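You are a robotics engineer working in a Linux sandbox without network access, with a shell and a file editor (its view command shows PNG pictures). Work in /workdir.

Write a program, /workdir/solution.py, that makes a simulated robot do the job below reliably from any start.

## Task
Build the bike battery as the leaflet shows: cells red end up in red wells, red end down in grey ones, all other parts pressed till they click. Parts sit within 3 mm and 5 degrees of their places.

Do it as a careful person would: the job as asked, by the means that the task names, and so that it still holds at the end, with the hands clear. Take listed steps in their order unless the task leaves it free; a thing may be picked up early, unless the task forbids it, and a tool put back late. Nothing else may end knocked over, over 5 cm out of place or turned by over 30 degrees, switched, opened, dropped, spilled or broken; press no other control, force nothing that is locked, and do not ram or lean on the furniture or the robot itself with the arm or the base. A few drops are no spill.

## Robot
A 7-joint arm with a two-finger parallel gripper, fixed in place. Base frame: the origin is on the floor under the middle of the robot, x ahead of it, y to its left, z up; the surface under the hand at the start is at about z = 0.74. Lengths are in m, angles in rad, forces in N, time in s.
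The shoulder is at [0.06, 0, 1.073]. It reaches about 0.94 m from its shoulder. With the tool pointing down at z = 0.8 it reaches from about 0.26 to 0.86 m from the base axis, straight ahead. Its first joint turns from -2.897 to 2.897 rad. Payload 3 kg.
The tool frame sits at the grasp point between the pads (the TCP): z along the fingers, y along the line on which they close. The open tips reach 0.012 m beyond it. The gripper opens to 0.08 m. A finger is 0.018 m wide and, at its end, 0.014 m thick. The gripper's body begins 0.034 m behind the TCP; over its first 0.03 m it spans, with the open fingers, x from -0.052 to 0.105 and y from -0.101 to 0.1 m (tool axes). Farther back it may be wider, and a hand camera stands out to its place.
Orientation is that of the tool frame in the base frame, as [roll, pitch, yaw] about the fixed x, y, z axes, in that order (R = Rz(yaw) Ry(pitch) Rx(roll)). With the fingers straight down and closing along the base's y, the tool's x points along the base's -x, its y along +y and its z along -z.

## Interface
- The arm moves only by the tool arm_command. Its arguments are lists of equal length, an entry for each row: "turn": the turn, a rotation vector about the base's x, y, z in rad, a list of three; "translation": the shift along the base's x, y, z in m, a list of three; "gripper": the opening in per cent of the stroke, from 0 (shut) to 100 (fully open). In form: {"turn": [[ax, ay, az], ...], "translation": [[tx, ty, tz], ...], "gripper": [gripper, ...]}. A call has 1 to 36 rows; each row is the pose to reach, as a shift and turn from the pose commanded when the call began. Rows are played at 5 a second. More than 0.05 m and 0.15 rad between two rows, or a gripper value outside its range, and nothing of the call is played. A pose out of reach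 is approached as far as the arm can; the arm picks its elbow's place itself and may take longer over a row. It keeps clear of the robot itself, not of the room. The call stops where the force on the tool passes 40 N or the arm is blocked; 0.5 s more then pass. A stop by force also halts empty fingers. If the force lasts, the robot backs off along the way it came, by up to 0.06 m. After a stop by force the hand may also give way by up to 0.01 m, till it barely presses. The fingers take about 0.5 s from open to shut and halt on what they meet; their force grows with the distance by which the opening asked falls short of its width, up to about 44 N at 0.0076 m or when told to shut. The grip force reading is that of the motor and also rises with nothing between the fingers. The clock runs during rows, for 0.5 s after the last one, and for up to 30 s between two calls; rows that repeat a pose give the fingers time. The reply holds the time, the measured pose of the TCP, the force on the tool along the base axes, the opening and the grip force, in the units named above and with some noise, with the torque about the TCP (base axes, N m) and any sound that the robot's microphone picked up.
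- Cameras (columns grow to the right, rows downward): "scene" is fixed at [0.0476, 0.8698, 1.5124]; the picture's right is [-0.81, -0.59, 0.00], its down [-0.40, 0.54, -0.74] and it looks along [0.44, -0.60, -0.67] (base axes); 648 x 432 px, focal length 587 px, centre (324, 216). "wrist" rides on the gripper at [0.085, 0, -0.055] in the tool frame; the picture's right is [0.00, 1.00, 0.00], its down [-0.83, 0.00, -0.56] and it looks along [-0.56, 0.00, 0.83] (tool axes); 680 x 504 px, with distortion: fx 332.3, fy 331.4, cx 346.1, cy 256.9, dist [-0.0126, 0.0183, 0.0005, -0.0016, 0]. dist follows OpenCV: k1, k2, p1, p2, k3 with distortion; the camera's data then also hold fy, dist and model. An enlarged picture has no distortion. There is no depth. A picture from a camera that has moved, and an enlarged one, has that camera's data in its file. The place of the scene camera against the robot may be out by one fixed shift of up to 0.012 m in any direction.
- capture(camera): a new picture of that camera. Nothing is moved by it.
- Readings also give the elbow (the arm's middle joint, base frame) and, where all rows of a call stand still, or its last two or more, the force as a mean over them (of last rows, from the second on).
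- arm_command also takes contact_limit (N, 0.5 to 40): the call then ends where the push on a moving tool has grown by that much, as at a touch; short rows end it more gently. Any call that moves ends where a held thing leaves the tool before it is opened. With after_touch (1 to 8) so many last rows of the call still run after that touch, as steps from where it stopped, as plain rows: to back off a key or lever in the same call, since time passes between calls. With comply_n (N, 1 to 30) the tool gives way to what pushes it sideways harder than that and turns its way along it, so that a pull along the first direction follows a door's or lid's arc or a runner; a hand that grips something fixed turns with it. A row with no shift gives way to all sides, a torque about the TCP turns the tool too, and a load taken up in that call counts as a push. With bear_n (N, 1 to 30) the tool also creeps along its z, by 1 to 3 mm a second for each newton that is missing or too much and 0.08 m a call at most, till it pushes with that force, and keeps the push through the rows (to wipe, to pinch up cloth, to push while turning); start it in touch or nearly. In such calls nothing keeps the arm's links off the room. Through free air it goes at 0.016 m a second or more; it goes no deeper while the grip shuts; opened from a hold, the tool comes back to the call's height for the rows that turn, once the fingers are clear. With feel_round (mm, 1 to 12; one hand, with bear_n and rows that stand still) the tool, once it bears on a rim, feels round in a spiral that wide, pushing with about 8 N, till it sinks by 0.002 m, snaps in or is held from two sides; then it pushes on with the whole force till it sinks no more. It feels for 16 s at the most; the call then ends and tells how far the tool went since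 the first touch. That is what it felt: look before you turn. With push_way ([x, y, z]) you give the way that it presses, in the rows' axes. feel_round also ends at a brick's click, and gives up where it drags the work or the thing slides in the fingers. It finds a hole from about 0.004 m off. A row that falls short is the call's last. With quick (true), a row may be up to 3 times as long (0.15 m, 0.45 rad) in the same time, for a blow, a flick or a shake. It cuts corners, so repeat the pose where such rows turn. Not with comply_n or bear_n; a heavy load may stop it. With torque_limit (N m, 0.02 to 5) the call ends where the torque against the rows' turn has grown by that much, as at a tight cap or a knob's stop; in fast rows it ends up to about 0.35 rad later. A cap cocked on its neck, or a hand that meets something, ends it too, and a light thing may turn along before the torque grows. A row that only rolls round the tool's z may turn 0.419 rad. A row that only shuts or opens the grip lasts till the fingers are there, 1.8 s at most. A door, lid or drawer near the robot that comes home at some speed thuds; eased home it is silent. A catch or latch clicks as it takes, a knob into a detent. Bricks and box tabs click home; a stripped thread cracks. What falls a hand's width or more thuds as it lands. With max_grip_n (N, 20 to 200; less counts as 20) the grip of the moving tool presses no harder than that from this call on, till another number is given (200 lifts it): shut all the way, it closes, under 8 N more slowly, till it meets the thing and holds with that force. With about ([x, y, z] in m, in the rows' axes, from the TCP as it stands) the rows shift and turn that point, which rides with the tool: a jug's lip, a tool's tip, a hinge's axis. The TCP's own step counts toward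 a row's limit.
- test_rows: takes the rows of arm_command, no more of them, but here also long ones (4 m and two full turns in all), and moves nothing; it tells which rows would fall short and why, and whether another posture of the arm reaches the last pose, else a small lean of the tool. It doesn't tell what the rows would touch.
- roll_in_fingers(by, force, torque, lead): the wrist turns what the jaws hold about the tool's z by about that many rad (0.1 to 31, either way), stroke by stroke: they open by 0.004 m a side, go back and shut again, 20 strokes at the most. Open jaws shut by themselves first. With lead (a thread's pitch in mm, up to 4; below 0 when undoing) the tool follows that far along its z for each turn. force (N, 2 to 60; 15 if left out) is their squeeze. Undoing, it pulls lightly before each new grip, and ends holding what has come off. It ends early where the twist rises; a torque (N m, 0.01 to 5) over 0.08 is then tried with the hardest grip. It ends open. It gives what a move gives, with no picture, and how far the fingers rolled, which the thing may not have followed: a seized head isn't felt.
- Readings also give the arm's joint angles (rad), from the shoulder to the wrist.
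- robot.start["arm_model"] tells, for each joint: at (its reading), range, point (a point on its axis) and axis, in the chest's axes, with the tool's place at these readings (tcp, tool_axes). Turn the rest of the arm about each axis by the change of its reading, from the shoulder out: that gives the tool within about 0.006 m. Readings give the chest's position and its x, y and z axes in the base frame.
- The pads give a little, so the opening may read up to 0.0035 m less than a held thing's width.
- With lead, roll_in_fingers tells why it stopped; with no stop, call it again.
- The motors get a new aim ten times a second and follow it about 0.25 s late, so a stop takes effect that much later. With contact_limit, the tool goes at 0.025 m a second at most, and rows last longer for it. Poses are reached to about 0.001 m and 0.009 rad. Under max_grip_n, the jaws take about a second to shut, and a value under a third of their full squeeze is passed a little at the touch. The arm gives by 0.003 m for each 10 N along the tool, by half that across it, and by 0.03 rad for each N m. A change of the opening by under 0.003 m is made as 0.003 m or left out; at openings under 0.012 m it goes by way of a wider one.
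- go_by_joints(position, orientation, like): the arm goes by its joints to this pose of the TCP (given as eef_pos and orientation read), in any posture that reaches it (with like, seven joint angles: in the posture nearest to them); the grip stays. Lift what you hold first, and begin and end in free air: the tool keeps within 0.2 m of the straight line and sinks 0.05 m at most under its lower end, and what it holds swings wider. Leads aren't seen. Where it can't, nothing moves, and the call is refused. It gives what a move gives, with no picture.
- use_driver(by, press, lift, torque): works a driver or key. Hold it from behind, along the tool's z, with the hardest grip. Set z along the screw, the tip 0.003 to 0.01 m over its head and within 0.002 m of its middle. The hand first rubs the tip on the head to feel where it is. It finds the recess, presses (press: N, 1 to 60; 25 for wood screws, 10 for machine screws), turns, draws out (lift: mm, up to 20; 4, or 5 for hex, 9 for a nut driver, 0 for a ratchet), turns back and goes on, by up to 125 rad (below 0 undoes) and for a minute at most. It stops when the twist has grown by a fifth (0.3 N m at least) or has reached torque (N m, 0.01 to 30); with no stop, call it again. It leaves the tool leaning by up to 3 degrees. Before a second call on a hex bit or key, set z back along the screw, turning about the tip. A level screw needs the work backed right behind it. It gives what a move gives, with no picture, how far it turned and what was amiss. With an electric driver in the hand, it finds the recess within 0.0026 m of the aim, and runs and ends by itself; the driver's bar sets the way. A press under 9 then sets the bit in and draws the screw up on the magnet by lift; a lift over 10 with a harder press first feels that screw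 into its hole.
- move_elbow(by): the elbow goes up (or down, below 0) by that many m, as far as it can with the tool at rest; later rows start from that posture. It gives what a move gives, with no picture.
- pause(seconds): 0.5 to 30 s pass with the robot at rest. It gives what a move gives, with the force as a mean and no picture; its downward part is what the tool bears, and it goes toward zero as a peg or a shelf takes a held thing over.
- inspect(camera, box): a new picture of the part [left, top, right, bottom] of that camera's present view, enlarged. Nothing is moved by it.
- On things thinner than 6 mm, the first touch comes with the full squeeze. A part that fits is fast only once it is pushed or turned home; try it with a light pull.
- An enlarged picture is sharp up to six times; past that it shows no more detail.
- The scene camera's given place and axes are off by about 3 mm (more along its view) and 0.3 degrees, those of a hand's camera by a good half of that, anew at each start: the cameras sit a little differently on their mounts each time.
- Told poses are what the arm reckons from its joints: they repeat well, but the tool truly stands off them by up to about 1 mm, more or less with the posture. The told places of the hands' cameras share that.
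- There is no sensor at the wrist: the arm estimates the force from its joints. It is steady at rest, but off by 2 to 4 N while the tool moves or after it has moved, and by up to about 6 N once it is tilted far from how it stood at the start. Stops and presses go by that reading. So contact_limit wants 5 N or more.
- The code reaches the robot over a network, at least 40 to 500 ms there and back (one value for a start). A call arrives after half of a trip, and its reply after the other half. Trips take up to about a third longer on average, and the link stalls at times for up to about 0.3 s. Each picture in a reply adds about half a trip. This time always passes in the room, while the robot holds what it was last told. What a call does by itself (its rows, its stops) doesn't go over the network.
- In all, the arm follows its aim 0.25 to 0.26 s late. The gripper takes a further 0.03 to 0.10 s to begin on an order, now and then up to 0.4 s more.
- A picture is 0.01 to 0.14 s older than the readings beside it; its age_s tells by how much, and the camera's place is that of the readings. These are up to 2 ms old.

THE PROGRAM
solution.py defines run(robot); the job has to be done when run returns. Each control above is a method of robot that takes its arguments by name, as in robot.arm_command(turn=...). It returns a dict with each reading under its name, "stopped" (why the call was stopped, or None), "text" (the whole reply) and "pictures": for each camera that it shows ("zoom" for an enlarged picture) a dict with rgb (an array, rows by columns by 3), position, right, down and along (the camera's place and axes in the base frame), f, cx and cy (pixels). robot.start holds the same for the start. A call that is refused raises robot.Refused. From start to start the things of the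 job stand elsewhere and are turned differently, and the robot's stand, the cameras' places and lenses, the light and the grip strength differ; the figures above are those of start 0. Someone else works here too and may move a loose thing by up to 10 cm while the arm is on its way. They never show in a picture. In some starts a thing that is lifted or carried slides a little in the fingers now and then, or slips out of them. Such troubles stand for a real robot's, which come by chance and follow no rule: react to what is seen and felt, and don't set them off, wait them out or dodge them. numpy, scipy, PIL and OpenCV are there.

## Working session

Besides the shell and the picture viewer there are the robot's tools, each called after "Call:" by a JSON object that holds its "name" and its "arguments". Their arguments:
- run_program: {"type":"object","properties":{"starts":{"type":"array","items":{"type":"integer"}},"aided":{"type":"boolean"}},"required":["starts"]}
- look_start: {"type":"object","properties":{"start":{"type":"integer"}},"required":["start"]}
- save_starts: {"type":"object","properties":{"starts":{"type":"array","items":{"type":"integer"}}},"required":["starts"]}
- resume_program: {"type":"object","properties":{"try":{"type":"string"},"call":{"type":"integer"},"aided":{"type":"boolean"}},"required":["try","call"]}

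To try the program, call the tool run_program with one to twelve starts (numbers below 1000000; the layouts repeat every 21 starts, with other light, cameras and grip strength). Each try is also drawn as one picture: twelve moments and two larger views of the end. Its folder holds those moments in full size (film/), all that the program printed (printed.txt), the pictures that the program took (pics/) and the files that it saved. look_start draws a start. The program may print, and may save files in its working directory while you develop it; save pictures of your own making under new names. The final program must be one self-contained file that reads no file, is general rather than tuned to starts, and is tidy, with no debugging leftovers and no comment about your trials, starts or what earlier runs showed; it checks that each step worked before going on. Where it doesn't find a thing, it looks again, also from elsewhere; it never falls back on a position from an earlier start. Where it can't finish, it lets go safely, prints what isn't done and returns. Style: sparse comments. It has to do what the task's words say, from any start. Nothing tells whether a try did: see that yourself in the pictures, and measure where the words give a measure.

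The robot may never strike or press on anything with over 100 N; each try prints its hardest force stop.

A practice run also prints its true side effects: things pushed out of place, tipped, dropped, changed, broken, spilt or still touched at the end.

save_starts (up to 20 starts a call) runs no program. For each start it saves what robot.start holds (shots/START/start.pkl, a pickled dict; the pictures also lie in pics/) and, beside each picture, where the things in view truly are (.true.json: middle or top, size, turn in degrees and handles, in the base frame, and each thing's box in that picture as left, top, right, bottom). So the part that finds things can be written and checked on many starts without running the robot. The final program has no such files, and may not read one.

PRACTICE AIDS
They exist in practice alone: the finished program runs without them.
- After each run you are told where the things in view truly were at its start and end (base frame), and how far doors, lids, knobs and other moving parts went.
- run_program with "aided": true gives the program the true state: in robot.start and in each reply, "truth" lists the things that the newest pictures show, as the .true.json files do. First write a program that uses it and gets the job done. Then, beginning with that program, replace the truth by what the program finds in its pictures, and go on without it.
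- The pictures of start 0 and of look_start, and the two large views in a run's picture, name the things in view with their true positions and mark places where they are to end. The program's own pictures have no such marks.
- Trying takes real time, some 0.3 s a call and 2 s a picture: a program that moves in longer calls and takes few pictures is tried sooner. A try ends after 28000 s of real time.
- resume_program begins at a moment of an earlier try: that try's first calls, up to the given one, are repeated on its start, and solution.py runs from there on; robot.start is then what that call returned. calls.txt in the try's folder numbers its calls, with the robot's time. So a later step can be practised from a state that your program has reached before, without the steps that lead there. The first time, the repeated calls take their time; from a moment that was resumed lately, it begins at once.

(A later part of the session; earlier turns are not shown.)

```bash
cd /workdir && ls && wc -l src/* && cat build.sh && ls dev runs | head -150
```

```text
__pycache__
build.sh
dev
pics
runs
shots
solution.py
src
start0
v
    80 src/01_base.py
   316 src/02_vision.py
   188 src/03_body.py
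   137 src/04_things.py
   124 src/05_arm.py
   126 src/06_world.py
   292 src/07_find.py
   315 src/08_plan.py
   526 src/09_job.py
  2104 total
#!/bin/sh
cd /workdir && cat src/0*.py "$@" > solution.py && python -m py_compile solution.py
dev:
b1.py
b2.py
b3.py
b4.py
b5.py
c0.py
c1.py
c2.py
cal0.pkl
cal1.pkl
cal10.pkl
cal11.pkl
cal12.pkl
cal13.pkl
cal14.pkl
cal15.pkl
cal16.pkl
cal17.pkl
cal18.pkl
cal19.pkl
cal2.pkl
cal3.pkl
cal4.pkl
cal5.pkl
cal6.pkl
cal7.pkl
cal8.pkl
cal9.pkl
cmp.py
common.py
d1.py
d2.py
d3.py
ed.py
end.py
g1.pkl
g1.py
g2.py
g3.py
g4.py
g5.py
g6.py
g7.py
geo.py
hand.py
k0.py
k1.py
lg.sh
lib0.py
m1.py
map.py
off.py
old_find.py
p1.py
p2.py
p3.py
p4.py
p5.py
p6.py
p7.py
p8.py
p9.py
q1.py
q2.py
q3.py
r1.py
r2.py
r3.py
rec.py
resurvey.py
s1.py
s2.py
s3.py
s4.py
s5.py
show.py
tile.py
tune.py
w1.py
world0.pkl
world1.pkl
world10.pkl
world11.pkl
world12.pkl
world13.pkl
world14.pkl
world15.pkl
world16.pkl
world17.pkl
world18.pkl
world19.pkl
world2.pkl
world3.pkl
world4.pkl
world5.pkl
world6.pkl
world7.pkl
world8.pkl
world9.pkl
x1.py
x2.py
x3.py
x4.py
x5.py
x6.py
x_cal.py
x_dbg.py
x_survey.py

runs:
002_start0
003_start0
004_start0
005_start0
006_start0
007_start1
008_start0
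008_start1
008_start2
008_start3
008_start4
008_start5
008_start6
008_start7
008_start8
008_start9
009_start10
009_start11
009_start12
009_start13
009_start14
009_start15
009_start16
009_start17
009_start18
009_start19
010_start0
011_start0
012_start0
013_start0
013_start2
014_start1
014_start3
014_start4
014_start5
014_start8
014_start9
015_start4
016_start4
```

```bash
cd /workdir && cat src/01_base.py src/02_vision.py
```

```text
"""Builds the spare bike battery: cells, bridges, control board, fuse, socket cap and cover."""
import copy
import itertools

import cv2
import numpy as np
from scipy import ndimage
from scipy.spatial import ConvexHull
from scipy.spatial.transform import Rotation

MM = 0.001
DEG = np.pi / 180
X, Y, Z = np.eye(3)


class Trouble(Exception):
    """A step did not work out."""


# ---------------------------------------------------------------- poses

def unit(v):
    return v / np.linalg.norm(v)


def pose(R=None, p=(0, 0, 0)):
    T = np.eye(4)
    if R is not None:
        T[:3, :3] = R
    T[:3, 3] = p
    return T


def shift(*p):
    return pose(None, p[0] if len(p) == 1 else p)


def turn(vector):
    return pose(cv2.Rodrigues(np.asarray(vector, float))[0])


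def turn_of(T):
    return Rotation.from_matrix(T[:3, :3]).as_rotvec()


def inv(T):
    return pose(T[:3, :3].T, -T[:3, :3].T @ T[:3, 3])


def apply(T, points):
    return points @ T[:3, :3].T + T[:3, 3]


def frame(y, z, p=(0, 0, 0)):
    z = unit(np.asarray(z, float))
    y = unit(y - z * (y @ z))
    return pose(np.stack([np.cross(y, z), y, z], 1), p)


def heading(angle):
    return np.array([np.cos(angle), np.sin(angle), 0.0])


def apart(A, B):
    return np.linalg.norm(A[:3, 3] - B[:3, 3]), np.linalg.norm(turn_of(inv(A) @ B))


def nudged(T, x):
    """T shifted by x[:3] and turned about its own origin by x[3:], both in the outer axes."""
    return pose(turn(x[3:])[:3, :3] @ T[:3, :3], T[:3, 3] + x[:3])


def between(A, B, k):
    return nudged(A, k * np.r_[B[:3, 3] - A[:3, 3], turn_of(B @ inv(A))])


def ramp(v, low, high):
    return np.clip((v - low) / (high - low), 0, 1)


# ---------------------------------------------------------------- pictures

PLAIN = ("any", "metal", "steel")


def colour_score(rgb, name):
    """How well colours (float, 0..1) match a named colour, from 0 to 1."""
    hsv = cv2.cvtColor(np.ascontiguousarray(rgb, np.float32).reshape(-1, 1, 3), cv2.COLOR_RGB2HSV)
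    h, s, v = np.moveaxis(hsv.reshape(rgb.shape), -1, 0)

    def tint(a, b, c, d, pale, full):
        hue = (h - a) % 360 + a
        return ramp(hue, a, b) * ramp(hue, d, c) * ramp(s, pale, full) * ramp(v * s, 0.035, 0.08)

    if name == "red":
        return tint(-28, -16, 10, 16, 0.28, 0.5)
    if name == "teal":
        return tint(108, 128, 185, 200, 0.14, 0.3)
    if name == "orange":
        return np.maximum(tint(10, 16, 39, 45, 0.6, 0.75) * ramp(v, 0.2, 0.35), tint(10, 16, 32, 38, 0.42, 0.52) * ramp(v, 0.82, 0.9))
    if name == "yellow":
        return np.maximum(tint(42, 48, 66, 74, 0.35, 0.55), tint(34, 39, 66, 74, 0.75, 0.88) * ramp(v, 0.85, 0.7))
    if name == "blue":
        return tint(195, 205, 238, 250, 0.3, 0.45)
    if name == "green":
        return tint(75, 92, 146, 156, 0.25, 0.42)
    if name == "board":
        return np.maximum(tint(75, 92, 146, 156, 0.25, 0.42), ramp(v, 0.3, 0.18))
    if name == "steel":
        return ramp(v, 0.26, 0.38) * ramp(s, 0.45, 0.35)
    if name == "wood":
        return tint(20, 26, 40, 45, 0.33, 0.44) * ramp(s, 0.8, 0.7)
    if name == "table":
        beige = ramp(h, 15, 28) * ramp(h, 75, 62) * ramp(s, 0.04, 0.08) * ramp(v, 0.4, 0.55)
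        return np.maximum(beige, ramp(v, 0.88, 0.96)) * ramp(s, 0.42, 0.32)
    if name == "paper":
        return 1 - ramp(h, 15, 28) * ramp(h, 75, 62) * ramp(s, 0.075, 0.125) * ramp(v, 0.3, 0.45)
    if name == "dark":
        return ramp(v * s, 0.17, 0.11) * ramp(v, 0.72, 0.55) * (1 - ramp(s, 0.2, 0.3) * ramp(v, 0.16, 0.28))
    if name in ("white", "label"):
        return ramp(s, 0.125, 0.075) * ramp(v, 0.5, 0.65)
    return np.ones_like(v)


def balance(rgb):
    """Gains that take the colour cast out of a picture, judged by the beige table."""
    h, s, v = cv2.cvtColor(rgb / np.float32(255), cv2.COLOR_RGB2HSV).reshape(-1, 3).T
    table = (h > 25) & (h < 70) & (s > 0.07) & (s < 0.48) & (v > np.median(v) * 0.9)
    if table.mean() < 0.05:
        return np.ones(3)
    gains = np.array([1.064, 1, 0.862]) / np.median(rgb.reshape(-1, 3)[table], 0)
    return gains / gains.min()


class View:
    """A picture, freed of distortion, with its camera: `given` is that camera's pose as it came, `T` as corrected."""

    def __init__(self, picture, gains=np.ones(3)):
        rgb = picture["rgb"]
        self.size = np.array(rgb.shape[1::-1])
        self.f = np.array([picture["f"], picture.get("fy", picture["f"])])
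        self.c = np.array([picture["cx"], picture["cy"]]) - 0.5
        self.K = np.array([[self.f[0], 0, self.c[0]], [0, self.f[1], self.c[1]], [0, 0, 1]])
        self.border = 0
        if np.any(picture.get("dist", 0)):
            maps = cv2.initUndistortRectifyMap(self.K, np.array(picture["dist"]), None, self.K, rgb.shape[1::-1], cv2.CV_32FC1)
            rgb = cv2.remap(rgb, *maps, cv2.INTER_CUBIC, borderMode=cv2.BORDER_REPLICATE)
            self.border = 12
        self.rgb = np.minimum(rgb * np.float32(gains / 255), 1)
        self.T = self.given = frame(np.array(picture["down"]), picture["along"], picture["position"])
        self.hidden = []
        self.scores = {}

    def project(self, points, T=None):
        T = self.T if T is None else T
        P = (points - T[:3, 3]) @ T[:3, :3]
        return P[..., :2] / np.maximum(P[..., 2:], 1e-3) * self.f + self.c

    def depth(self, points):
        return (points - self.T[:3, 3]) @ self.T[:3, 2]

    def on_level(self, pixels, z):
        rays = np.c_[(np.asarray(pixels) - self.c) / self.f, np.ones(len(pixels))] @ self.T[:3, :3].T
        return self.T[:3, 3] + rays * ((z - self.T[2, 3]) / np.minimum(rays[:, 2], -1e-3))[:, None]

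    def inside(self, pixels, border=0):
        return np.all((pixels >= self.border + border) & (pixels <= self.size - 1 - self.border - border), -1)

    def at(self, pixels):
        u, v = np.clip(pixels.round(), 0, self.size - 1).astype(int).T
        return self.rgb[v, u]

    def strips(self, pixels, normals, offsets):
        along = np.c_[-normals[:, 1], normals[:, 0]]
        grids = [((pixels + side * along)[:, None] + offsets[:, None] * normals[:, None]).astype(np.float32) for side in (-1, 0, 1)]
        return sum(cv2.remap(self.rgb, g[..., 0], g[..., 1], cv2.INTER_LINEAR, borderMode=cv2.BORDER_REPLICATE) for g in grids) / 3

    def mask(self, clouds):
        """The pixels that convex bodies, given by their corners, take up."""
        mask = np.zeros(self.size[::-1], np.uint8)
        for points in clouds:
            depth = self.depth(points) - 0.01
            front, behind = np.flatnonzero(depth > 0), np.flatnonzero(depth <= 0)
            i, j = np.repeat(front, len(behind)), np.tile(behind, len(front))
            cut = points[i] + (points[j] - points[i]) * (depth[i] / (depth[i] - depth[j]))[:, None]
            if len(front):
                cv2.fillConvexPoly(mask, cv2.convexHull(self.project(np.vstack([points[front], cut])).astype(np.int32)), 1)
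        return mask

    def silhouette(self, shapes):
        return self.mask(apply(T, solid.points) for solids, T in shapes for solid in solids)

    def free(self, others=()):
        """The pixels that neither the fingers nor the other things take up; what lies in front of those stays free."""
        mask = np.pad(np.ones(self.size[::-1] - 2 * self.border, np.uint8), self.border)
        mask = cv2.erode(mask & (1 - self.silhouette(self.hidden)), np.ones((9, 9), np.uint8))
        for solids, T in others:
            own = np.any([self.score(colour) > 100 for colour in {s.colour for s in solids} - set(PLAIN)], 0).astype(np.uint8)
            mask &= 1 - (self.silhouette([(solids, T)]) & cv2.morphologyEx(own, cv2.MORPH_CLOSE, np.ones((7, 7), np.uint8)))
        return mask

    def score(self, name):
        if name not in self.scores:
            self.scores[name] = (255 * colour_score(self.rgb, name)).astype(np.uint8)
        return self.scores[name]


class Solid:
    """A convex piece of a thing, in the thing's own axes."""

    def __init__(self, points, colour=None):
        self.points = np.asarray(points, float)
        self.colour = colour
        self.planes = np.unique(ConvexHull(self.points).equations.round(7), axis=0)
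        self.middle = self.points.mean(0)
        self.radius = np.linalg.norm(self.points - self.middle, axis=1).max()

    def depth(self, points):
        return -(points @ self.planes[:, :3].T + self.planes[:, 3]).max(-1)

    def cuts(self, eye, points, grow):
        """Where the lines from the eye (0) through the points (1) enter the piece; inf if they miss it."""
        rays = points - eye
        entry = np.full(len(points), np.inf)
        to = self.middle - eye
        near = to @ to - (rays @ to) ** 2 / (rays * rays).sum(1) < (self.radius + 2 * abs(grow)) ** 2
        if near.any():
            gap = self.planes[:, :3] @ eye + self.planes[:, 3] - grow
            slope = rays[near] @ self.planes[:, :3].T
            t = -gap / np.where(np.abs(slope) < 1e-12, 1e-12, slope)
            first = np.where(slope < 0, t, -np.inf).max(1)
            last = np.where(slope >= 0, t, np.inf).min(1)
            entry[near] = np.where((first < last) & (last > 0), first, np.inf)
        return entry


def block(size, at=(0, 0, 0), colour=None, rounded=0.0):
    corners = np.array(list(itertools.product((-1, 1), repeat=3)))
    ball = np.array([unit(np.array(v, float)) for v in itertools.product((0, 1, 2), repeat=3) if max(v) == 2])
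    inner = np.array(size) / 2 - rounded
    points = corners[:, None] * (inner + rounded * ball) if rounded else corners * inner
    return Solid((points.reshape(-1, 3) + at) * MM, colour)


def drum(profile, centres=((0, 0),), colour=None):
    """Rings of (diameter, height) round one or more upright axes."""
    a = np.arange(40) * np.pi / 20
    rings = [np.c_[x + d / 2 * np.cos(a), y + d / 2 * np.sin(a), z + 0 * a] for d, z in profile for x, y in centres]
    return Solid(np.vstack(rings) * MM, colour)


def outline(view, solids, T, others, spacing):
    """Visible points on the outlines of the coloured pieces: places in the thing's axes, image normals, pieces."""
    eye = apply(inv(T), view.T[:3, 3])
    found = []
    for k, solid in enumerate(solids):
        world = apply(T, solid.points)
        if solid.colour is None or view.depth(world).min() < 0.02:
            continue
        pixels = view.project(world)
        ring = cv2.convexHull(pixels.astype(np.float32), returnPoints=False)[:, 0]
        a, b = ring, np.roll(ring, -1)
        side = pixels[b] - pixels[a]
        length = np.linalg.norm(side, axis=1) + 1e-9
        ends = np.cumsum(length)
        at = np.arange(spacing / 2, ends[-1], max(spacing, ends[-1] / 400))
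        i = np.searchsorted(ends, at)
        t = (1 - (ends[i] - at) / length[i])[:, None]
        points = solid.points[a[i]] * (1 - t) + solid.points[b[i]] * t
        normals = np.c_[side[i, 1], -side[i, 0]] / length[i, None]
        normals *= np.sign((normals * (pixels[a[i]] - pixels.mean(0))).sum(1))[:, None]
        keep = view.inside(view.project(apply(T, points)), 4)
        for j, other in enumerate(solids):
            if j != k and keep.any():
                same = other.colour == solid.colour != "rim"
                keep &= other.cuts(eye, points, 0.3 * MM if same else -0.3 * MM) > (1e6 if same else 0.999)
        found.append((points[keep], normals[keep], np.full(keep.sum(), k)))
    if not found:
        return np.zeros((0, 3)), np.zeros((0, 2)), np.zeros(0, int)
    points, normals, piece = (np.concatenate(f) for f in zip(*found))
    keep = ~covered(view, apply(T, points), others)
    return points[keep], normals[keep], piece[keep]


def covered(view, points, others=()):
    """Which points lie behind the fingers or behind other things, given as (pieces, pose)."""
    hidden = np.zeros(len(points), bool)
    for solids, T in itertools.chain(view.hidden, others):
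        back = inv(T)
        eye, local = apply(back, view.T[:3, 3]), apply(back, points)
        for solid in solids:
            hidden |= solid.cuts(eye, local, 0.6 * MM) < 0.995
    return hidden


def find_edges(view, pixels, normals, colours, reach):
    """Looks along the normals for the step out of each piece's colour. Gives offsets in pixels and weights."""
    step = max(0.5, reach / 24)
    n = int(np.ceil(reach / step))
    pad = int(np.ceil(2.5 / step)) + 1
    t = np.arange(-n - pad, n + pad + 1) * step
    strips = view.strips(pixels, normals, t)
    match = np.zeros(strips.shape[:2])
    for name in set(colours):
        match[colours == name] = colour_score(strips[colours == name], name)
    slope = ndimage.gaussian_filter1d(strips, max(1, 0.8 / step), axis=1, order=1, mode="nearest") / step
    strength = np.linalg.norm(slope, axis=2)
    inner, outer = match[:, :-2 * pad], match[:, 2 * pad:]
    middle = strength[:, pad:-pad]
    peak = (middle >= strength[:, pad - 1:-pad - 1]) & (middle >= strength[:, pad + 1:len(t) - pad + 1])
    change = np.where(np.isin(colours, PLAIN + ("label",))[:, None], 1, np.maximum(inner - outer, 0))
    paler = ramp(strips[:, 2 * pad:].mean(2) - strips[:, :-2 * pad].mean(2), 0.02, 0.08)
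    change = np.maximum(change, 0.6 * paler * (colours == "dark")[:, None])
    merit = peak * change * middle / (middle + 0.03 / max(1, step))
    return summit(strength, merit, t, pad, reach, 0.1, 0.45)


def find_ridges(view, pixels, normals, reach, width):
    """Looks along the normals for a thin bright line. Gives offsets in pixels and weights."""
    step = max(0.5, width / 4)
    n, pad = int(np.ceil(reach / step)), int(np.ceil(1.2 * width / step)) + 1
    t = np.arange(-n - pad, n + pad + 1) * step
    light = ndimage.gaussian_filter1d(view.strips(pixels, normals, t).mean(2), 0.3 * width / step, axis=1, mode="nearest")
    middle = light[:, pad:-pad]
    merit = (middle - np.maximum(light[:, :-2 * pad], light[:, 2 * pad:])) / (middle + 0.1)
    peak = (middle >= light[:, pad - 1:-pad - 1]) & (middle >= light[:, pad + 1:len(t) - pad + 1])
    return summit(light, np.maximum(merit, 0) * peak, t, pad, reach, 0.04, 0.2)


def summit(strength, merit, t, pad, reach, low, high):
    best = (merit * np.exp(-0.7 * (t[pad:-pad] / reach) ** 2)).argmax(1)
    rows = np.arange(len(best))
    a, b, c = (strength[rows, best + pad + k] for k in (-1, 0, 1))
    offset = t[best + pad] + (t[1] - t[0]) * np.clip(0.5 * (a - c) / np.minimum(a - 2 * b + c, -1e-9), -1, 1)
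    return offset, ramp(merit[rows, best], low, high)


def measure(view, solids, T, others, reach):
    """Edge points of a thing in one view: places, normals, measured positions along them, weights, m per pixel."""
    scale = max(view.depth(T[:3, 3]), 0.03) / view.f[0]
    points, normals, piece = outline(view, solids, T, others, max(2.5, 0.5 * MM / scale))
    if not len(points):
        return None
    pixels = view.project(apply(T, points))
    colours = np.array([s.colour or "" for s in solids])[piece]
    offset, weight = find_edges(view, pixels, normals, colours, max(reach / scale, 2))
    rims = colours == "rim"
    if rims.any():
        offset[rims], weight[rims] = find_ridges(view, pixels[rims], normals[rims], max(reach / scale, 2), max(1.1 * MM / scale, 1.5))
    return points, normals, (pixels * normals).sum(1) + offset, weight, scale


def solve(misses, weights, slack, start, width):
    """Robust least squares over x; slack is the spread expected of each entry of start + x."""
    x = np.zeros(len(slack))
    r0 = misses(x)
    free = np.flatnonzero(slack)
    J = np.stack([(misses(np.eye(len(x))[k] * 1e-5) - r0) / 1e-5 for k in free], 1)
    prior = (width / slack[free]) ** 2
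    for k in (3, 2, 1.4, 1, 1, 1):
        w = weights / (1 + ((r0 + J @ x[free]) / (k * width)) ** 2) ** 2
        x[free] = -np.linalg.solve((J.T * w) @ J + np.diag(prior), (J.T * w) @ r0 + prior * start[free])
    return x, r0 + J @ x[free]


def fit(views, solids, T, slack, reaches, others=(), hand=None):
    """Moves T till the thing's outline lies on the edges seen. Also gives the share of it that does.

    A thing in the hand moves in the hand's axes, and its edges that run across the picture count most.
    """
    total = np.zeros(6)
    share = 0.0
    axes = shift(T[:3, 3]) if hand is None else hand
    local = inv(axes) @ T

    def moved(x):
        return axes @ shift(total[:3] + x[:3]) @ turn(total[3:] + x[3:]) @ local

    for reach in reaches:
        seen = [(v, m) for v in views for m in [measure(v, solids, T, others, reach)] if m]
        if not seen or sum(m[3].sum() for _, m in seen) < 6:
            return T, 0.0

        def misses(x):
            return np.concatenate([((v.project(apply(moved(x), m[0])) * m[1]).sum(1) - m[2]) * m[4] for v, m in seen])

        weights = np.concatenate([m[3] for _, m in seen])
        pixel = np.concatenate([np.full(len(m[3]), m[4]) for _, m in seen])
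        x, left = solve(misses, weights * min(1, 25 * len(seen) / weights.sum()), np.asarray(slack, float), total,
                        max(reach / 4, 0.6 * pixel.mean()))
        T, total = moved(x), total + x
        counts = None if hand is None else np.concatenate([0.1 + m[1][:, 1] ** 2 for _, m in seen])
        share = np.average((weights > 0.2) & (np.abs(left) < 0.4 * MM + 1.2 * pixel), weights=counts)
    return T, share
```

```bash
cd /workdir && cat src/03_body.py src/04_things.py
```

```text
# ---------------------------------------------------------------- the robot's body

class Boxes:
    """Turned boxes, each with the margin that it wants round it."""

    def __init__(self, middle, axes, half, margin):
        self.middle, self.axes, self.half, self.margin = middle, axes, half, margin

    @staticmethod
    def spanning(*spans, margin=0.0):
        """From (x0, x1, y0, y1, z0, z1) in mm."""
        s = np.array(spans, float).reshape(-1, 3, 2) * MM
        return Boxes(s.mean(2), np.tile(np.eye(3), (len(s), 1, 1)), np.abs(s[..., 1] - s[..., 0]) / 2,
                     np.full(len(s), margin * MM))

    @staticmethod
    def join(many):
        many = list(many) or [Boxes.spanning()]
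        return Boxes(*(np.concatenate([getattr(b, k) for b in many]) for k in ("middle", "axes", "half", "margin")))

    def some(self, which):
        return Boxes(self.middle[which], self.axes[which], self.half[which], self.margin[which])

    def at(self, poses):
        T = np.reshape(poses, (-1, 4, 4))
        middle = np.einsum("nij,kj->nki", T[:, :3, :3], self.middle) + T[:, None, :3, 3]
        return Boxes(middle.reshape(-1, 3), (T[:, None, :3, :3] @ self.axes).reshape(-1, 3, 3),
                     np.tile(self.half, (len(T), 1)), np.tile(self.margin, len(T)))

    def corners(self):
        signs = np.array(list(itertools.product((-1, 1), repeat=3)))
        return self.middle[:, None] + (signs * self.half[:, None]) @ self.axes.swapaxes(1, 2)

    def lowest(self):
        return self.middle[:, 2] - (np.abs(self.axes[:, 2]) * self.half).sum(1)

    def highest(self):
        return self.middle[:, 2] + (np.abs(self.axes[:, 2]) * self.half).sum(1)

    def distance(self, points):
        local = np.einsum("nkj,kji->nki", points[:, None] - self.middle, self.axes)
        return np.linalg.norm(np.maximum(np.abs(local) - self.half, 0), axis=2)

    def gaps(self, other, enough=0.04):
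        """For each box, a lower bound of its distance from the other boxes, less the margins."""
        result = np.full(len(self.middle), enough)
        margins = self.margin[:, None] + other.margin
        bound = other.distance(self.middle) - np.linalg.norm(self.half, axis=1)[:, None] - margins
        i, j = np.nonzero(bound < enough)
        if len(i):
            a, b = self.axes[i].swapaxes(1, 2), other.axes[j].swapaxes(1, 2)
            ways = np.concatenate([a, b, np.cross(a[:, :, None], b[:, None]).reshape(-1, 9, 3)], 1)
            length = np.linalg.norm(ways, axis=2)
            gap = (np.abs(ways @ (self.middle[i] - other.middle[j])[..., None])
                   - np.abs(ways @ self.axes[i]) @ self.half[i, :, None]
                   - np.abs(ways @ other.axes[j]) @ other.half[j, :, None])[..., 0]
            gap = np.where(length > 1e-3, gap / np.maximum(length, 1e-3), -1).max(1)
            np.minimum.at(result, i, gap - margins[i, j])
        return result


STROKE = 0.08
MOUNT = frame(np.array([-0.827, 0, -0.562]), [-0.562, 0, 0.827], [0.085, 0, -0.055])
PALM = Boxes.join([
    Boxes.spanning((-22, 22, -102, 102, -65, -35), (-32, 32, -102, 102, -105, -65), (-53, -20, -15, 15, -85, -46),
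                   (30, 80, -6, 6, -102, -70), margin=3),
    Boxes.spanning((-14, 14, -15, 15, -28, 1), margin=3).at(MOUNT @ shift(0, 0, 0.002)),
    Boxes.spanning((-47, 47, -47, 47, -160, -100), (-36, 36, -105, 105, -160, -105), margin=5)])
WRIST = Boxes.spanning((-140, 20, -50, 50, -85, 55), (-50, 52, -50, 50, -30, 30), margin=8)
FOREARM = Boxes.spanning((-55, 55, -60, 130, -200, 25), (-28, 28, -60, 130, 25, 55), (-60, 60, -60, 60, -420, -200), margin=10)


def finger_boxes(low, high=None):
    """The room that the fingers take at an opening, or between two openings."""
    a, b = low / 2 / MM, (low if high is None else high) / 2 / MM
    steps = ((7.5, 0, 15, -8, 12), (9.5, 0, 15, -8, 9.5), (10.5, 3, 21, -16, -8), (12, 8, 27, -36, -16))
    return Boxes.spanning(*[(-x, x, s * (a + y0), s * (b + y1), z0, z1) for s in (-1, 1) for x, y0, y1, z0, z1 in steps],
                          margin=0.5)


def finger_solids(opening):
    w = opening / 2 / MM
    tip = [(x, y, z) for x in (-10, 10) for y in (-1.5, 16) for z in (-9, 11.5)]
    shank = [(x, y, z) for x in (-12, 12) for y, z in ((6, -8), (16, -8), (28, -24), (28, -40), (10, -40), (10, -24))]
    return [Solid((np.array(p) + (0, w, 0)) * (1, s, 1) * MM) for s in (-1, 1) for p in (tip, shank)]


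def spins(axis, angles):
    i, j = (axis + 1) % 3, (axis + 2) % 3
    R = np.zeros(np.shape(angles) + (3, 3))
    R[..., axis, axis] = 1
    R[..., i, i] = R[..., j, j] = np.cos(angles)
    R[..., j, i] = np.sin(angles)
    R[..., i, j] = -R[..., j, i]
    return R


class Kinematics:
    """Forward and inverse kinematics of the arm, with its lengths taken from the robot's own model."""

    def __init__(self, start):
        model = start["arm_model"]
        self.low, self.high = np.array(model["range"]).T
        T, points = np.eye(4), []
        for at, point, axis in zip(model["at"], np.array(model["point"]), np.array(model["axis"])):
            points.append(apply(T, point))
            T = T @ shift(point) @ turn(-at * unit(axis)) @ shift(-point)
        flat = np.array([1, 0, 1])
        self.shoulder = points[0] + np.round(start["chest position"], 3)
        self.upper = (points[3] - points[1]) * flat
        self.fore = (points[5] - points[3]) * flat
        self.hand = (apply(T, np.array(model["tcp"])) - points[5]) * flat

    def frames(self, q):
        """Poses of the forearm, the wrist and the tool."""
        q = np.reshape(q, (-1, 7))
        R3 = spins(2, q[:, 0]) @ spins(1, q[:, 1]) @ spins(2, q[:, 2])
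        R4 = R3 @ spins(1, q[:, 3])
        R5 = R4 @ spins(2, q[:, 4])
        R6 = R5 @ spins(1, q[:, 5])
        wrist = self.shoulder + R3 @ self.upper + R4 @ self.fore
        out = np.tile(np.eye(4), (3, len(q), 1, 1))
        out[:, :, :3, :3] = R5, R6, R6 @ spins(2, q[:, 6])
        out[:, :, :3, 3] = wrist, wrist, wrist + R6 @ self.hand
        return out

    def postures(self, T, q7):
        """The postures for these angles of the last joint, each with the number of its angle."""
        R6 = T[..., :3, :3] @ spins(2, -q7)
        back = self.shoulder - T[..., :3, 3] + R6 @ self.hand
        a, b = np.linalg.norm(self.upper), np.linalg.norm(self.fore)
        bend = ((back * back).sum(1) - a * a - b * b) / (2 * a * b)
        straight = np.arctan2(*self.upper[[0, 2]]) - np.arctan2(*self.fore[[0, 2]])
        q4 = straight + np.arccos(np.clip(bend, -1, 1))
        v4 = -(spins(1, -q4) @ self.upper + self.fore)
        v6 = np.einsum("nji,nj->ni", R6, back)
        ratio = v4[:, 2] / np.hypot(v6[:, 0], v6[:, 2])
        ok = (np.abs(bend) < 0.992) & (np.abs(ratio) < 1)
        R6, q4, q7, v4, v6, ratio = (np.concatenate([v[ok]] * 2) for v in (R6, q4, q7, v4, v6, ratio))
        q6 = np.repeat([1, -1], ok.sum()) * np.arccos(ratio) - np.arctan2(v6[:, 0], v6[:, 2])
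        v5 = np.einsum("nij,nj->ni", spins(1, q6), v6)
        q5 = np.arctan2(v4[:, 1], v4[:, 0]) - np.arctan2(v5[:, 1], v5[:, 0])
        R3 = R6 @ spins(1, -q6) @ spins(2, -q5) @ spins(1, -q4)
        q = np.concatenate([np.stack([np.arctan2(s * R3[:, 1, 2], s * R3[:, 0, 2]), s * np.arccos(R3[:, 2, 2].clip(-1, 1)),
                                      np.arctan2(s * R3[:, 2, 1], -s * R3[:, 2, 0]), q4, q5, q6, q7], 1) for s in (1, -1)])
        centre = (self.low + self.high) / 2
        q = (q - centre + np.pi) % (2 * np.pi) + centre - np.pi
        fits = np.all((q > self.low + 0.07) & (q < self.high - 0.07), 1) & (np.abs(q[:, 2]) < 1.5)
        return q[fits], np.tile(np.flatnonzero(ok), 4)[fits]

    def strain(self, q):
        """How awkward postures are: elbow swung aside, joints near their stops, arm stretched."""
        room = np.minimum(q - self.low, self.high - q)
        return (0.5 * q[..., 2] ** 2 + 0.05 * q[..., 4] ** 2 + (ramp(room, 0.4, 0.0) ** 2).sum(-1)
                + 1.5 * ramp(q[..., 3], 1.2, 0.5) ** 2)

    def solve(self, T, near=None):
        """The easiest posture for a pose, or the one nearest to a given posture. None if there is none."""
        def cost(q):
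            return self.strain(q) if near is None else ((q - near) ** 2).sum(1) + 0.1 * self.strain(q)

        q = self.postures(T, np.arange(self.low[6], self.high[6], 0.04))[0]
        if not len(q):
            return None
        q = np.vstack([q, self.postures(T, q[cost(q).argmin(), 6] + np.linspace(-0.04, 0.04, 21))[0]])
        return q[cost(q).argmin()]

    def follows(self, q, poses):
        """Through how many of the poses the arm gets from a posture without a jump."""
        for count, T in enumerate(poses):
            q, last = self.solve(T, q), q
            if q is None or np.abs(q - last).max() > 0.7:
                return count
        return len(poses)

    def solve_all(self, poses):
        """Roughly the easiest posture for each pose; nan where there is none."""
        angles = np.arange(self.low[6], self.high[6], 0.08)
        best = np.full((len(poses), 7), np.nan)
        for first in range(0, len(poses), 200):
            some = poses[first:first + 200]
            q, number = self.postures(np.repeat(some, len(angles), 0), np.tile(angles, len(some)))
            order = np.argsort(self.strain(q))
            found, place = np.unique(number[order] // len(angles), return_index=True)
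            best[first + found] = q[order[place]]
        return best


# ---------------------------------------------------------------- the things (sizes in mm)

class Kind:
    """A sort of thing: its shape, and the (pitch, roll) in degrees at which it can lie or lean, the stable ones first."""

    def __init__(self, name, solids, boxes, rests=((0, 0),), round_=False, stable=1, sign=None):
        self.name, self.solids, self.boxes, self.round = name, solids, boxes, round_
        self.points = np.vstack([s.points for s in solids])
        self.middle = (self.points.min(0) + self.points.max(0)) / 2
        self.radius = np.linalg.norm(self.points - self.middle, axis=1).max()
        self.grain = max(3 * MM, self.radius / 18)
        self.rests = [self.resting(turn(X * pitch * DEG) @ turn(Y * roll * DEG)) for pitch, roll in rests]
        self.stable = self.rests[:stable]
        self.marks = {}
        chance = np.random.default_rng(0)
        for solid in solids:
            if solid.colour not in (None, "any"):
                points = solid.middle + 0.85 * (chance.uniform(solid.points.min(0), solid.points.max(0), (200, 3)) - solid.middle)
                points = points[solid.depth(points) > 0][:30]
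                self.marks[solid.colour] = np.vstack([self.marks.get(solid.colour, points[:0]), points])
        self.colour = next(iter(self.marks))
        self.sign = sign or self.colour

    def showing(self, colour, eye):
        """Which of a colour's marks an eye, given in the thing's axes, sees on that colour."""
        entries = np.array([solid.cuts(eye, self.marks[colour], 0) for solid in self.solids])
        return np.array([solid.colour == colour for solid in self.solids])[entries.argmin(0)]

    def resting(self, R, height=0.0):
        """The pose, turned by R, in which it lies at that height with its middle over the origin."""
        return shift(*-apply(R, self.middle)[:2], height - apply(R, self.points)[:, 2].min()) @ R


def cover_shell():
    points = block((71.9, 166.7, 100), (0, 0, 39.9), rounded=5.5).points
    points[:, 2] = np.maximum(points[:, 2], 0)
    return Solid(points, "dark")


# The case's axes: x across, y towards the charging socket, z up from the table.
BENCH = (-0.207, -0.687, 0), (0.52, 0.66, 0.11)
WELLS = [((2 * row - 1) * 19, (column - 2) * 26, (row + column) % 2 == 0) for column in range(5) for row in (1, 0)]
CASE = Kind("case",
            [drum([(24.06, 21), (24.06, 38)], [(x, y)], "red" if red else None) for x, y, red in WELLS]
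            + [block((57, 17.5, 16), (0, -79, 20))],
            Boxes.spanning((-62, 62, -150, 126, 0, 4), (-50, 50, -138, 114, 0, 11), (-33, 33, -92, 68, 0, 19),
                           (-31, 31, -64, 64, 0, 38), (-29, 29, -88, -70, 0, 28), (-17, 17, -121, -109, 0, 28),
                           (-7, 7, 84, 98, 0, 24)))
RIMS = [Solid(s.points) for s in CASE.solids] + [drum([(22.85, 37.95), (22.85, 38)], [(x, y)], "rim") for x, y, _ in WELLS]
LANDMARKS = RIMS[:10] + RIMS[11:] + [block((57.1, 17.1, 16.2), (0, -78.95, 20.1), "white"), block((124, 277.3, 3.6), (0, -11.45, 1.8), "any"),
                                    block((100, 252, 11), (0, -12, 5.5)), block((34, 12, 16), (0, -115, 20))]
CELL = Kind("cell",
            [drum([(15.8, -32.4), (18.1, -31.3), (18.1, 18.2)], colour="teal"),
             drum([(18.3, 18.2), (18.3, 30.7), (15.8, 31.9)], colour="red"),
             drum([(14.3, -32.5), (14.3, -32.2)], colour="any"), drum([(7.9, 31.7), (7.9, 32.5)], colour="any")],
            Boxes.spanning((-9, 9, -5.5, 5.5, -32.5, 32.5), (-5.5, 5.5, -9, 9, -32.5, 32.5)),
            [(0, a) for a in (0, 90, 180, 27, 52, 70, 110, 128, 153)], True, 3)
BRIDGE = Kind("bridge",
              [drum([(24.4, 0), (24.4, 6.2)], [(0, y)], "orange") for y in (-19, 19)]
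              + [drum([(24.4, 6.2), (24.4, 9.9), (23.6, 10.3)], [(0, -19), (0, 19)], "orange"),
                 block((17.6, 11.9, 14), (0, 0, 16.05), "orange", 1.2)],
              Boxes.spanning((-12, 12, -26, 26, 0, 10), (-8, 8, -31, 31, 0, 10), (-9, 9, -6, 6, 10, 23.1)),
              [(0, 0), (0, 104), (180, 0), (152, 0), (0, 85), (0, 135), (0, 35), (25, 0), (55, 0), (30, 100)], stable=3)
BOARD = Kind("control board",
             [block((1.5, 50, 42), (0, 0, 34.9), "board"), block((10, 50, 14), (0, 0, 7), "board")]
             + [block((4.25, 47.9, 18.9), (x, 0, 45.4), "steel", 0.4) for x in (-2.87, 2.87)],
             Boxes.spanning((-5, 5, -25, 25, 0, 56)),
             [(0, 0), (0, 90), (90, 0), (0, 180), (0, 65), (0, 115), (0, 30), (0, 150), (30, 90), (60, 90)], stable=2, sign="green")
FUSE = Kind("fuse",
            [block((9, 29.2, 21), (0, 0, 10.5), "yellow", 1.2)] + [block((1, 8, 12.5), (0, y, -6.25), "metal") for y in (-8, 8)],
            Boxes.spanning((-4.5, 4.5, -14.6, 14.6, 0, 21), (-0.5, 0.5, -12, 12, -12.5, 0)),
            [(0, 90), (90, 0), (0, 180), (0, 0), (0, 55), (0, 125), (35, 90)])
CAP = Kind("socket cap", [drum([(19.9, 0), (19.9, 16.3), (17.5, 17.6)], colour="blue")],
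           Boxes.spanning((-10, 10, -6, 6, 0, 17.6), (-6, 6, -10, 10, 0, 17.6)),
           [(0, 0), (0, 90), (0, 45)], True, 2)
COVER = Kind("cover",
             [cover_shell(), block((11.5, 70, 20), (0, 0, 96), "dark", 2)]
             + [block((0.4, 109.9, 34), (x, 0, 47.4), "label") for x in (-36.1, 36.1)],
             Boxes.spanning((-36, 36, -83.5, 83.5, 0, 90), (-6, 6, -35, 35, 90, 106)),
             [(0, 0), (0, 90), (0, 22), (0, 45), (0, 68), (0, 112), (0, 150), (18, 0), (40, 0), (90, 0), (15, 90), (35, 90)], stable=2)
COVER_ROOF = Boxes.spanning((-36, 36, -83.5, 83.5, 75, 90))
TRAY = Kind("tray", [block((84, 232, 24), (0, 0, 12), "white")], Boxes.spanning((-42, 42, -116, 116, 0, 24), margin=0.5))
STAND = Kind("board stand",
             [block((107, 70, 8), (0, 0, 4), "wood")]
             + [block(size, (x + s * dx, s * dy, 15)) for x in (-31.5, 31.5) for s in (-1, 1)
                for size, dx, dy in (((6, 64, 14), 9, 0), ((24, 6, 14), 0, 29))],
             Boxes.spanning((-53.5, 53.5, -35, 35, 0, 8), (19.5, 43.5, -32, 32, 8, 22), (-43.5, -19.5, -32, 32, 8, 22)))
LEAFLET = Kind("leaflet", [block((2, 420, 306), (1, 0, 153), "paper")], Boxes.spanning((0, 150, -210, 210, -60, 306), margin=6),
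               [(0, 27.3)])
FURNITURE = (LEAFLET, TRAY, STAND)
SOCKETS = {(CELL, TRAY): 4, (CELL, CASE): 13.5, (BOARD, STAND): 8, (FUSE, STAND): 8}


class Place:
    """Where a part belongs, with the heights over that where it hovers, enters its seat and is surely inside."""

    def __init__(self, name, kind, T, lift, entry, play):
        self.name, self.kind, self.T = name, kind, T
        self.lift, self.entry, self.play = lift * MM, entry * MM, play * MM
        self.thing = None

    def fill(self, thing):
        thing.T, thing.placed, self.thing = self.T, True, thing


def places(case):
    """All places, in the leaflet's order."""
    def at(x, y, z, R=turn(Z * np.pi / 2)):
        return case @ shift(np.array([x, y, z]) * MM) @ R

    return [*(Place("a cell, red end up", CELL, at(x, y, 46), 70, 26, 12) for x, y, red in WELLS if red),
            *(Place("a cell, red end down", CELL, at(x, y, 46, turn(X * np.pi)), 70, 26, 12) for x, y, red in WELLS if not red),
            *(Place("a bridge", BRIDGE, at(0, y, 73.2), 25, 6, 3.3) for x, y, _ in WELLS if x > 0),
            Place("the control board", BOARD, at(0, -79, 14), 30, 14, 7),
            Place("the fuse", FUSE, at(0, -115, 28), 25, 12.5, 7.5),
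            Place("the socket cap", CAP, at(0, 91, 13), 25, 11, 4.5),
            Place("the cover", COVER, at(0, -12, 13.6, np.eye(4)), 92, 80, 5.5)]


def facing(thing, place):
    """1 for a thing that stands the way up that a place wants, -1 if it is upside down, 0 if it lies."""
    return round(thing.T[2, 2] * place.T[2, 2])


class Thing:
    def __init__(self, kind, T):
        self.kind, self.T = kind, T
        self.placed = False
        self.level = False

    def boxes(self):
        return self.kind.boxes.at(self.T)

    def middle(self):
        return apply(self.T, self.kind.middle)
```

```bash
cd /workdir && cat src/05_arm.py src/06_world.py
```

```text
# ---------------------------------------------------------------- moving and looking

class Arm:
    """The robot's controls, in terms of poses."""

    def __init__(self, robot):
        self.robot = robot
        self.kin = Kinematics(robot.start)
        self.correction = np.eye(4)
        self.skews, self.learning = [], True
        self.clicks = 0
        self.gains = None
        self.lens = View(robot.start["pictures"]["wrist"])
        self.read(robot.start)
        self.aim = self.T
        self.opening = STROKE

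    def read(self, reply):
        self.reply = reply
        self.T = pose(Rotation.from_euler("xyz", reply["orientation"]).as_matrix(), reply["eef_pos"])
        self.q = np.array(reply["joint angles"])
        self.width = reply["gripper_width"]
        self.force = np.array(reply.get("mean force", reply["wrist_force"]))
        self.stopped = reply["stopped"]
        self.clicks += any(sound in reply["text"].partition("heard:")[2] for sound in ("snap", "click"))

    def rows(self, poses):
        return dict(translation=[(T[:3, 3] - self.aim[:3, 3]).tolist() for T in poses],
                    turn=[turn_of(T @ inv(self.aim)).tolist() for T in poses],
                    gripper=[float(np.clip(100 * self.opening / STROKE, 0, 100))] * len(poses))

    def play(self, poses, loaded=False, **options):
        """Runs through the poses. False if the arm was stopped or fell short."""
        while poses:
            count = 1
            while count < min(36, len(poses)) and apart(self.aim, poses[count])[1] < 2.6:
                count += 1
            chunk, poses = poses[:count], poses[count:]
            self.read(self.robot.arm_command(**self.rows(chunk), **options))
            off, turned = apart(self.T, chunk[-1])
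            if self.stopped or not loaded and (off > 3 * MM or turned > 2 * DEG):
                self.aim = self.T
                return False
            self.aim = chunk[-1]
        return True

    def straight(self, T, step=0.03, hold=0, **options):
        far, turned = apart(self.aim, T)
        count = int(max(1, np.ceil(far / step), np.ceil(turned / 0.12)))
        return self.play([between(self.aim, T, (i + 1) / count) for i in range(count)] + [T] * hold, **options)

    def settle(self, T):
        """Takes out what the arm falls short of a pose by."""
        for _ in range(2):
            far, turned = apart(self.T, T)
            if far < 0.4 * MM and turned < 0.3 * DEG:
                break
            self.aim = self.T
            self.play([between(self.T, T, 0.7)])
        self.aim = self.T

    def along(self, path, step=0.04):
        """Follows a densely sampled path, easing in and out."""
        cost = np.cumsum([0] + [max(far / step, turned / 0.13) for far, turned in map(apart, path, path[1:])])
        count = int(np.ceil(cost[-1])) + 2
        pace = np.minimum(np.minimum(np.arange(count), np.arange(count)[::-1]) + 1, 2)
        marks = np.interp(np.cumsum(pace) / pace.sum() * cost[-1], cost, np.arange(len(path)))
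        first = np.minimum(marks.astype(int), len(path) - 2)
        return self.play([between(path[i], path[i + 1], m - i) for i, m in zip(first, marks)])

    def by_joints(self, T, q):
        try:
            self.read(self.robot.go_by_joints(position=T[:3, 3].tolist(), like=q.tolist(),
                                              orientation=Rotation.from_matrix(T[:3, :3]).as_euler("xyz").tolist()))
        except self.robot.Refused:
            return False
        far, turned = apart(self.T, T)
        there = far < 3 * MM and turned < 2 * DEG
        self.aim = T if there else self.T
        return there and not self.stopped

    def set_opening(self, opening, rows=2):
        self.opening = opening
        return self.play([self.aim] * rows, loaded=True)

    def view(self, picture):
        """The camera's given pose differs from the tool's reading by a fixed skew, which is taken out."""
        if self.gains is None:
            self.gains = balance(picture["rgb"])
        view = View(picture, self.gains)
        if self.learning:
            seat = self.T @ MOUNT
            self.skews.append(np.r_[seat[:3, 3] - view.given[:3, 3], turn_of(seat @ inv(view.given))])
        view.width = self.width
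        return self.corrected(view)

    def corrected(self, view):
        view.told = nudged(view.given, np.mean(self.skews, 0))
        view.T, view.hand = view.told @ self.correction, view.told @ inv(MOUNT)
        view.hidden = [(finger_solids(view.width), view.hand)]
        return view

    def capture(self):
        return self.view(self.robot.capture(camera="wrist")["pictures"]["wrist"])

    def camera(self, T):
        """The view that the wrist camera would have with the tool at T, without its picture."""
        view = copy.copy(self.lens)
        view.T = T @ MOUNT @ self.correction
        view.hidden = [(finger_solids(self.width), T)]
        return view

    def zoom(self, points, border=0.015):
        """An enlarged picture of the given points and a border round them."""
        camera = self.camera(self.T)
        pixels = camera.project(points)
        low, high = pixels.min(0), pixels.max(0)
        room = high - low + 2 * border * camera.f[0] / max(camera.depth(points).mean(), 0.05)
        half = np.clip((room / camera.size).max(), 0.2, 1) * camera.size / 2
        middle = np.clip((low + high) / 2, half, camera.size - half)
        box = np.clip(np.r_[middle - half, middle + half].round(), 0, np.tile(camera.size, 2))
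        return self.view(self.robot.inspect(camera="wrist", box=[int(b) for b in box])["pictures"]["zoom"])


LEVELS = [(0, 0), (0.025, 0), (0.05, 0), (0.05, 0.04), (0.075, 0), (0.075, 0.05), (0.1, 0), (0.1, 0.06), (0.135, 0), (0.135, 0.06),
          (0.18, 0.06), (0.1, 0.14), (0.25, 0.14)]


class Room:
    """What stands on the table, and ways for the arm between it."""

    def __init__(self, arm):
        self.arm, self.kin = arm, arm.kin
        self.table = 0.74
        self.things = []
        self.walls = []
        self.held = None
        self.in_hand = np.eye(4)

    def set_top(self, corners):
        """Takes the table's outline, and spreads points over it."""
        self.edges = ConvexHull(corners[:, :2]).equations
        low, high = corners.min(0), corners.max(0)
        grid = np.array(list(itertools.product(np.arange(low[0], high[0], 0.025), np.arange(low[1], high[1], 0.025), [self.table])))
        self.surface = grid[(self.inland(grid) > 0.02) & (np.linalg.norm(grid - self.kin.shoulder, axis=1) < 0.85)]

    def inland(self, points):
        """How far points lie from the table's edge."""
        return -(points[..., :2] @ self.edges[:, :2].T + self.edges[:, 2]).max(-1)

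    def obstacles(self, but=()):
        return Boxes.join([t.boxes() for t in self.things if t is not self.held and t not in but] + self.walls)

    def gaps(self, boxes, poses, obstacles, table=True):
        """The free room round the boxes at each of the poses."""
        if len(poses) > 300:
            return np.concatenate([self.gaps(boxes, poses[k:k + 300], obstacles, table) for k in range(0, len(poses), 300)])
        placed = boxes.at(poses)
        gaps = placed.gaps(obstacles)
        if table:
            gaps = np.minimum(gaps, placed.lowest() - placed.margin - self.table)
        return gaps.reshape(-1, len(boxes.middle)).min(1)

    def arm_gaps(self, q, obstacles, fingers):
        forearm, wrist, tool = self.kin.frames(q)
        gaps = np.minimum(self.gaps(FOREARM, forearm, obstacles), self.gaps(WRIST, wrist, obstacles))
        return gaps if fingers is None else np.minimum(gaps, self.gaps(Boxes.join([PALM, fingers]), tool, obstacles))

    def load(self):
        """The fingers and what they hold."""
        arm = self.arm
        if self.held is None:
            return finger_boxes(min(arm.width, arm.opening), max(arm.width, arm.opening))
        return Boxes.join([finger_boxes(arm.width), self.held.kind.boxes.at(self.in_hand)])

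    def raised(self, q, up, back):
        T = self.kin.frames(q)[2, 0]
        inward = unit((self.kin.shoulder - T[:3, 3]) * (1, 1, 0))
        return q if up == back == 0 else self.kin.solve(shift(up * Z + back * inward) @ T, q)

    def headroom(self, tool):
        """How far the hand and its load are above the height of any loose thing."""
        tops = [t.boxes().highest().max() for t in self.things if t.kind in GRIPS and not t.placed and t is not self.held]
        return Boxes.join([PALM, self.load()]).at(tool).lowest().min() - max(tops + [self.table + 0.025]) - 0.018

    def route(self, goal):
        """Postures to pass on the way to a goal posture: the lowest way that keeps well clear of everything."""
        start, obstacles, load = self.arm.q, self.obstacles(), self.load()
        heights = [self.headroom(T) for T in self.kin.frames([start, goal])[2]]
        ends = np.clip(self.arm_gaps([start, goal], obstacles, load), -1, 0.025) - 0.002
        best, best_gap = None, -1
        for level, back in LEVELS:
            stops = [self.raised(q, max(0, level - z), back) for q, z in zip((start, goal), heights)]
            if stops[0] is None or stops[1] is None:
                continue
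            stops = [start] + stops + [goal]
            path = self.through(stops, 0.04)
            places = self.kin.frames(path)[2, :, :3, 3]
            wanted = np.min([np.full(len(path), 0.023)]
                            + [e + 0.15 * np.linalg.norm(places - places[k], axis=1) for e, k in zip(ends, (0, -1))], 0)
            gap = min((self.arm_gaps(path, obstacles, load) - wanted).min(),
                      self.headroom(self.kin.frames(self.through(stops[1:3], 0.08))[2]) + 0.008)
            if gap >= 0:
                return stops
            if gap > best_gap:
                best, best_gap = stops, gap
        return best if best_gap > -0.012 else None

    @staticmethod
    def through(stops, step):
        legs = [np.linspace(a, b, int(np.abs(b - a).max() / step) + 2)[1:] for a, b in zip(stops, stops[1:])]
        return np.vstack([stops[0]] + legs)

    def travel(self, T, q=None):
        arm = self.arm
        q = self.kin.solve(T) if q is None else q
        for attempt in range(3):
            stops = None if q is None else self.route(q)
            if stops is None:
                raise Trouble("no clear way to a pose")
            path = list(self.kin.frames(self.through(stops, 0.02))[2])
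            path[0] = arm.aim
            if attempt == 0:
                there = arm.along(path)
            else:
                there = all(arm.by_joints(self.kin.frames(s)[2, 0], s) for s in stops[1:])
            if arm.stopped:
                raise Trouble(f"the arm was stopped on its way ({arm.stopped})")
            if there and (attempt or np.abs(arm.q - q)[3:].max() < 0.25):
                return
        raise Trouble("the arm did not reach a pose")

    def viewpoint(self, eye, target, down):
        """A tool pose and posture from which the camera looks from near the eye at the target."""
        obstacles, load = self.obstacles(), self.load()
        inward = unit((self.kin.shoulder - eye) * (1, 1, 0))
        for back in np.arange(0, 0.4, 0.04):
            found = []
            for roll in np.arange(-180, 180, 15) * DEG:
                at = eye + back * inward * (1 if np.hypot(*eye[:2]) > 0.45 else -1)
                T = frame(down, target - at, at) @ turn(Z * roll) @ inv(MOUNT)
                q = self.kin.solve(T)
                if q is not None and T[2, 2] < -0.4 and self.arm_gaps(q, obstacles, load)[0] > 0.025:
                    found.append((self.kin.strain(q) + 0.5 * roll ** 2, T, q))
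            found = [f for f in found if f[0] < 2]
            if found:
                return min(found, key=lambda f: f[0])[1:]
        raise Trouble("no place to look from")
```

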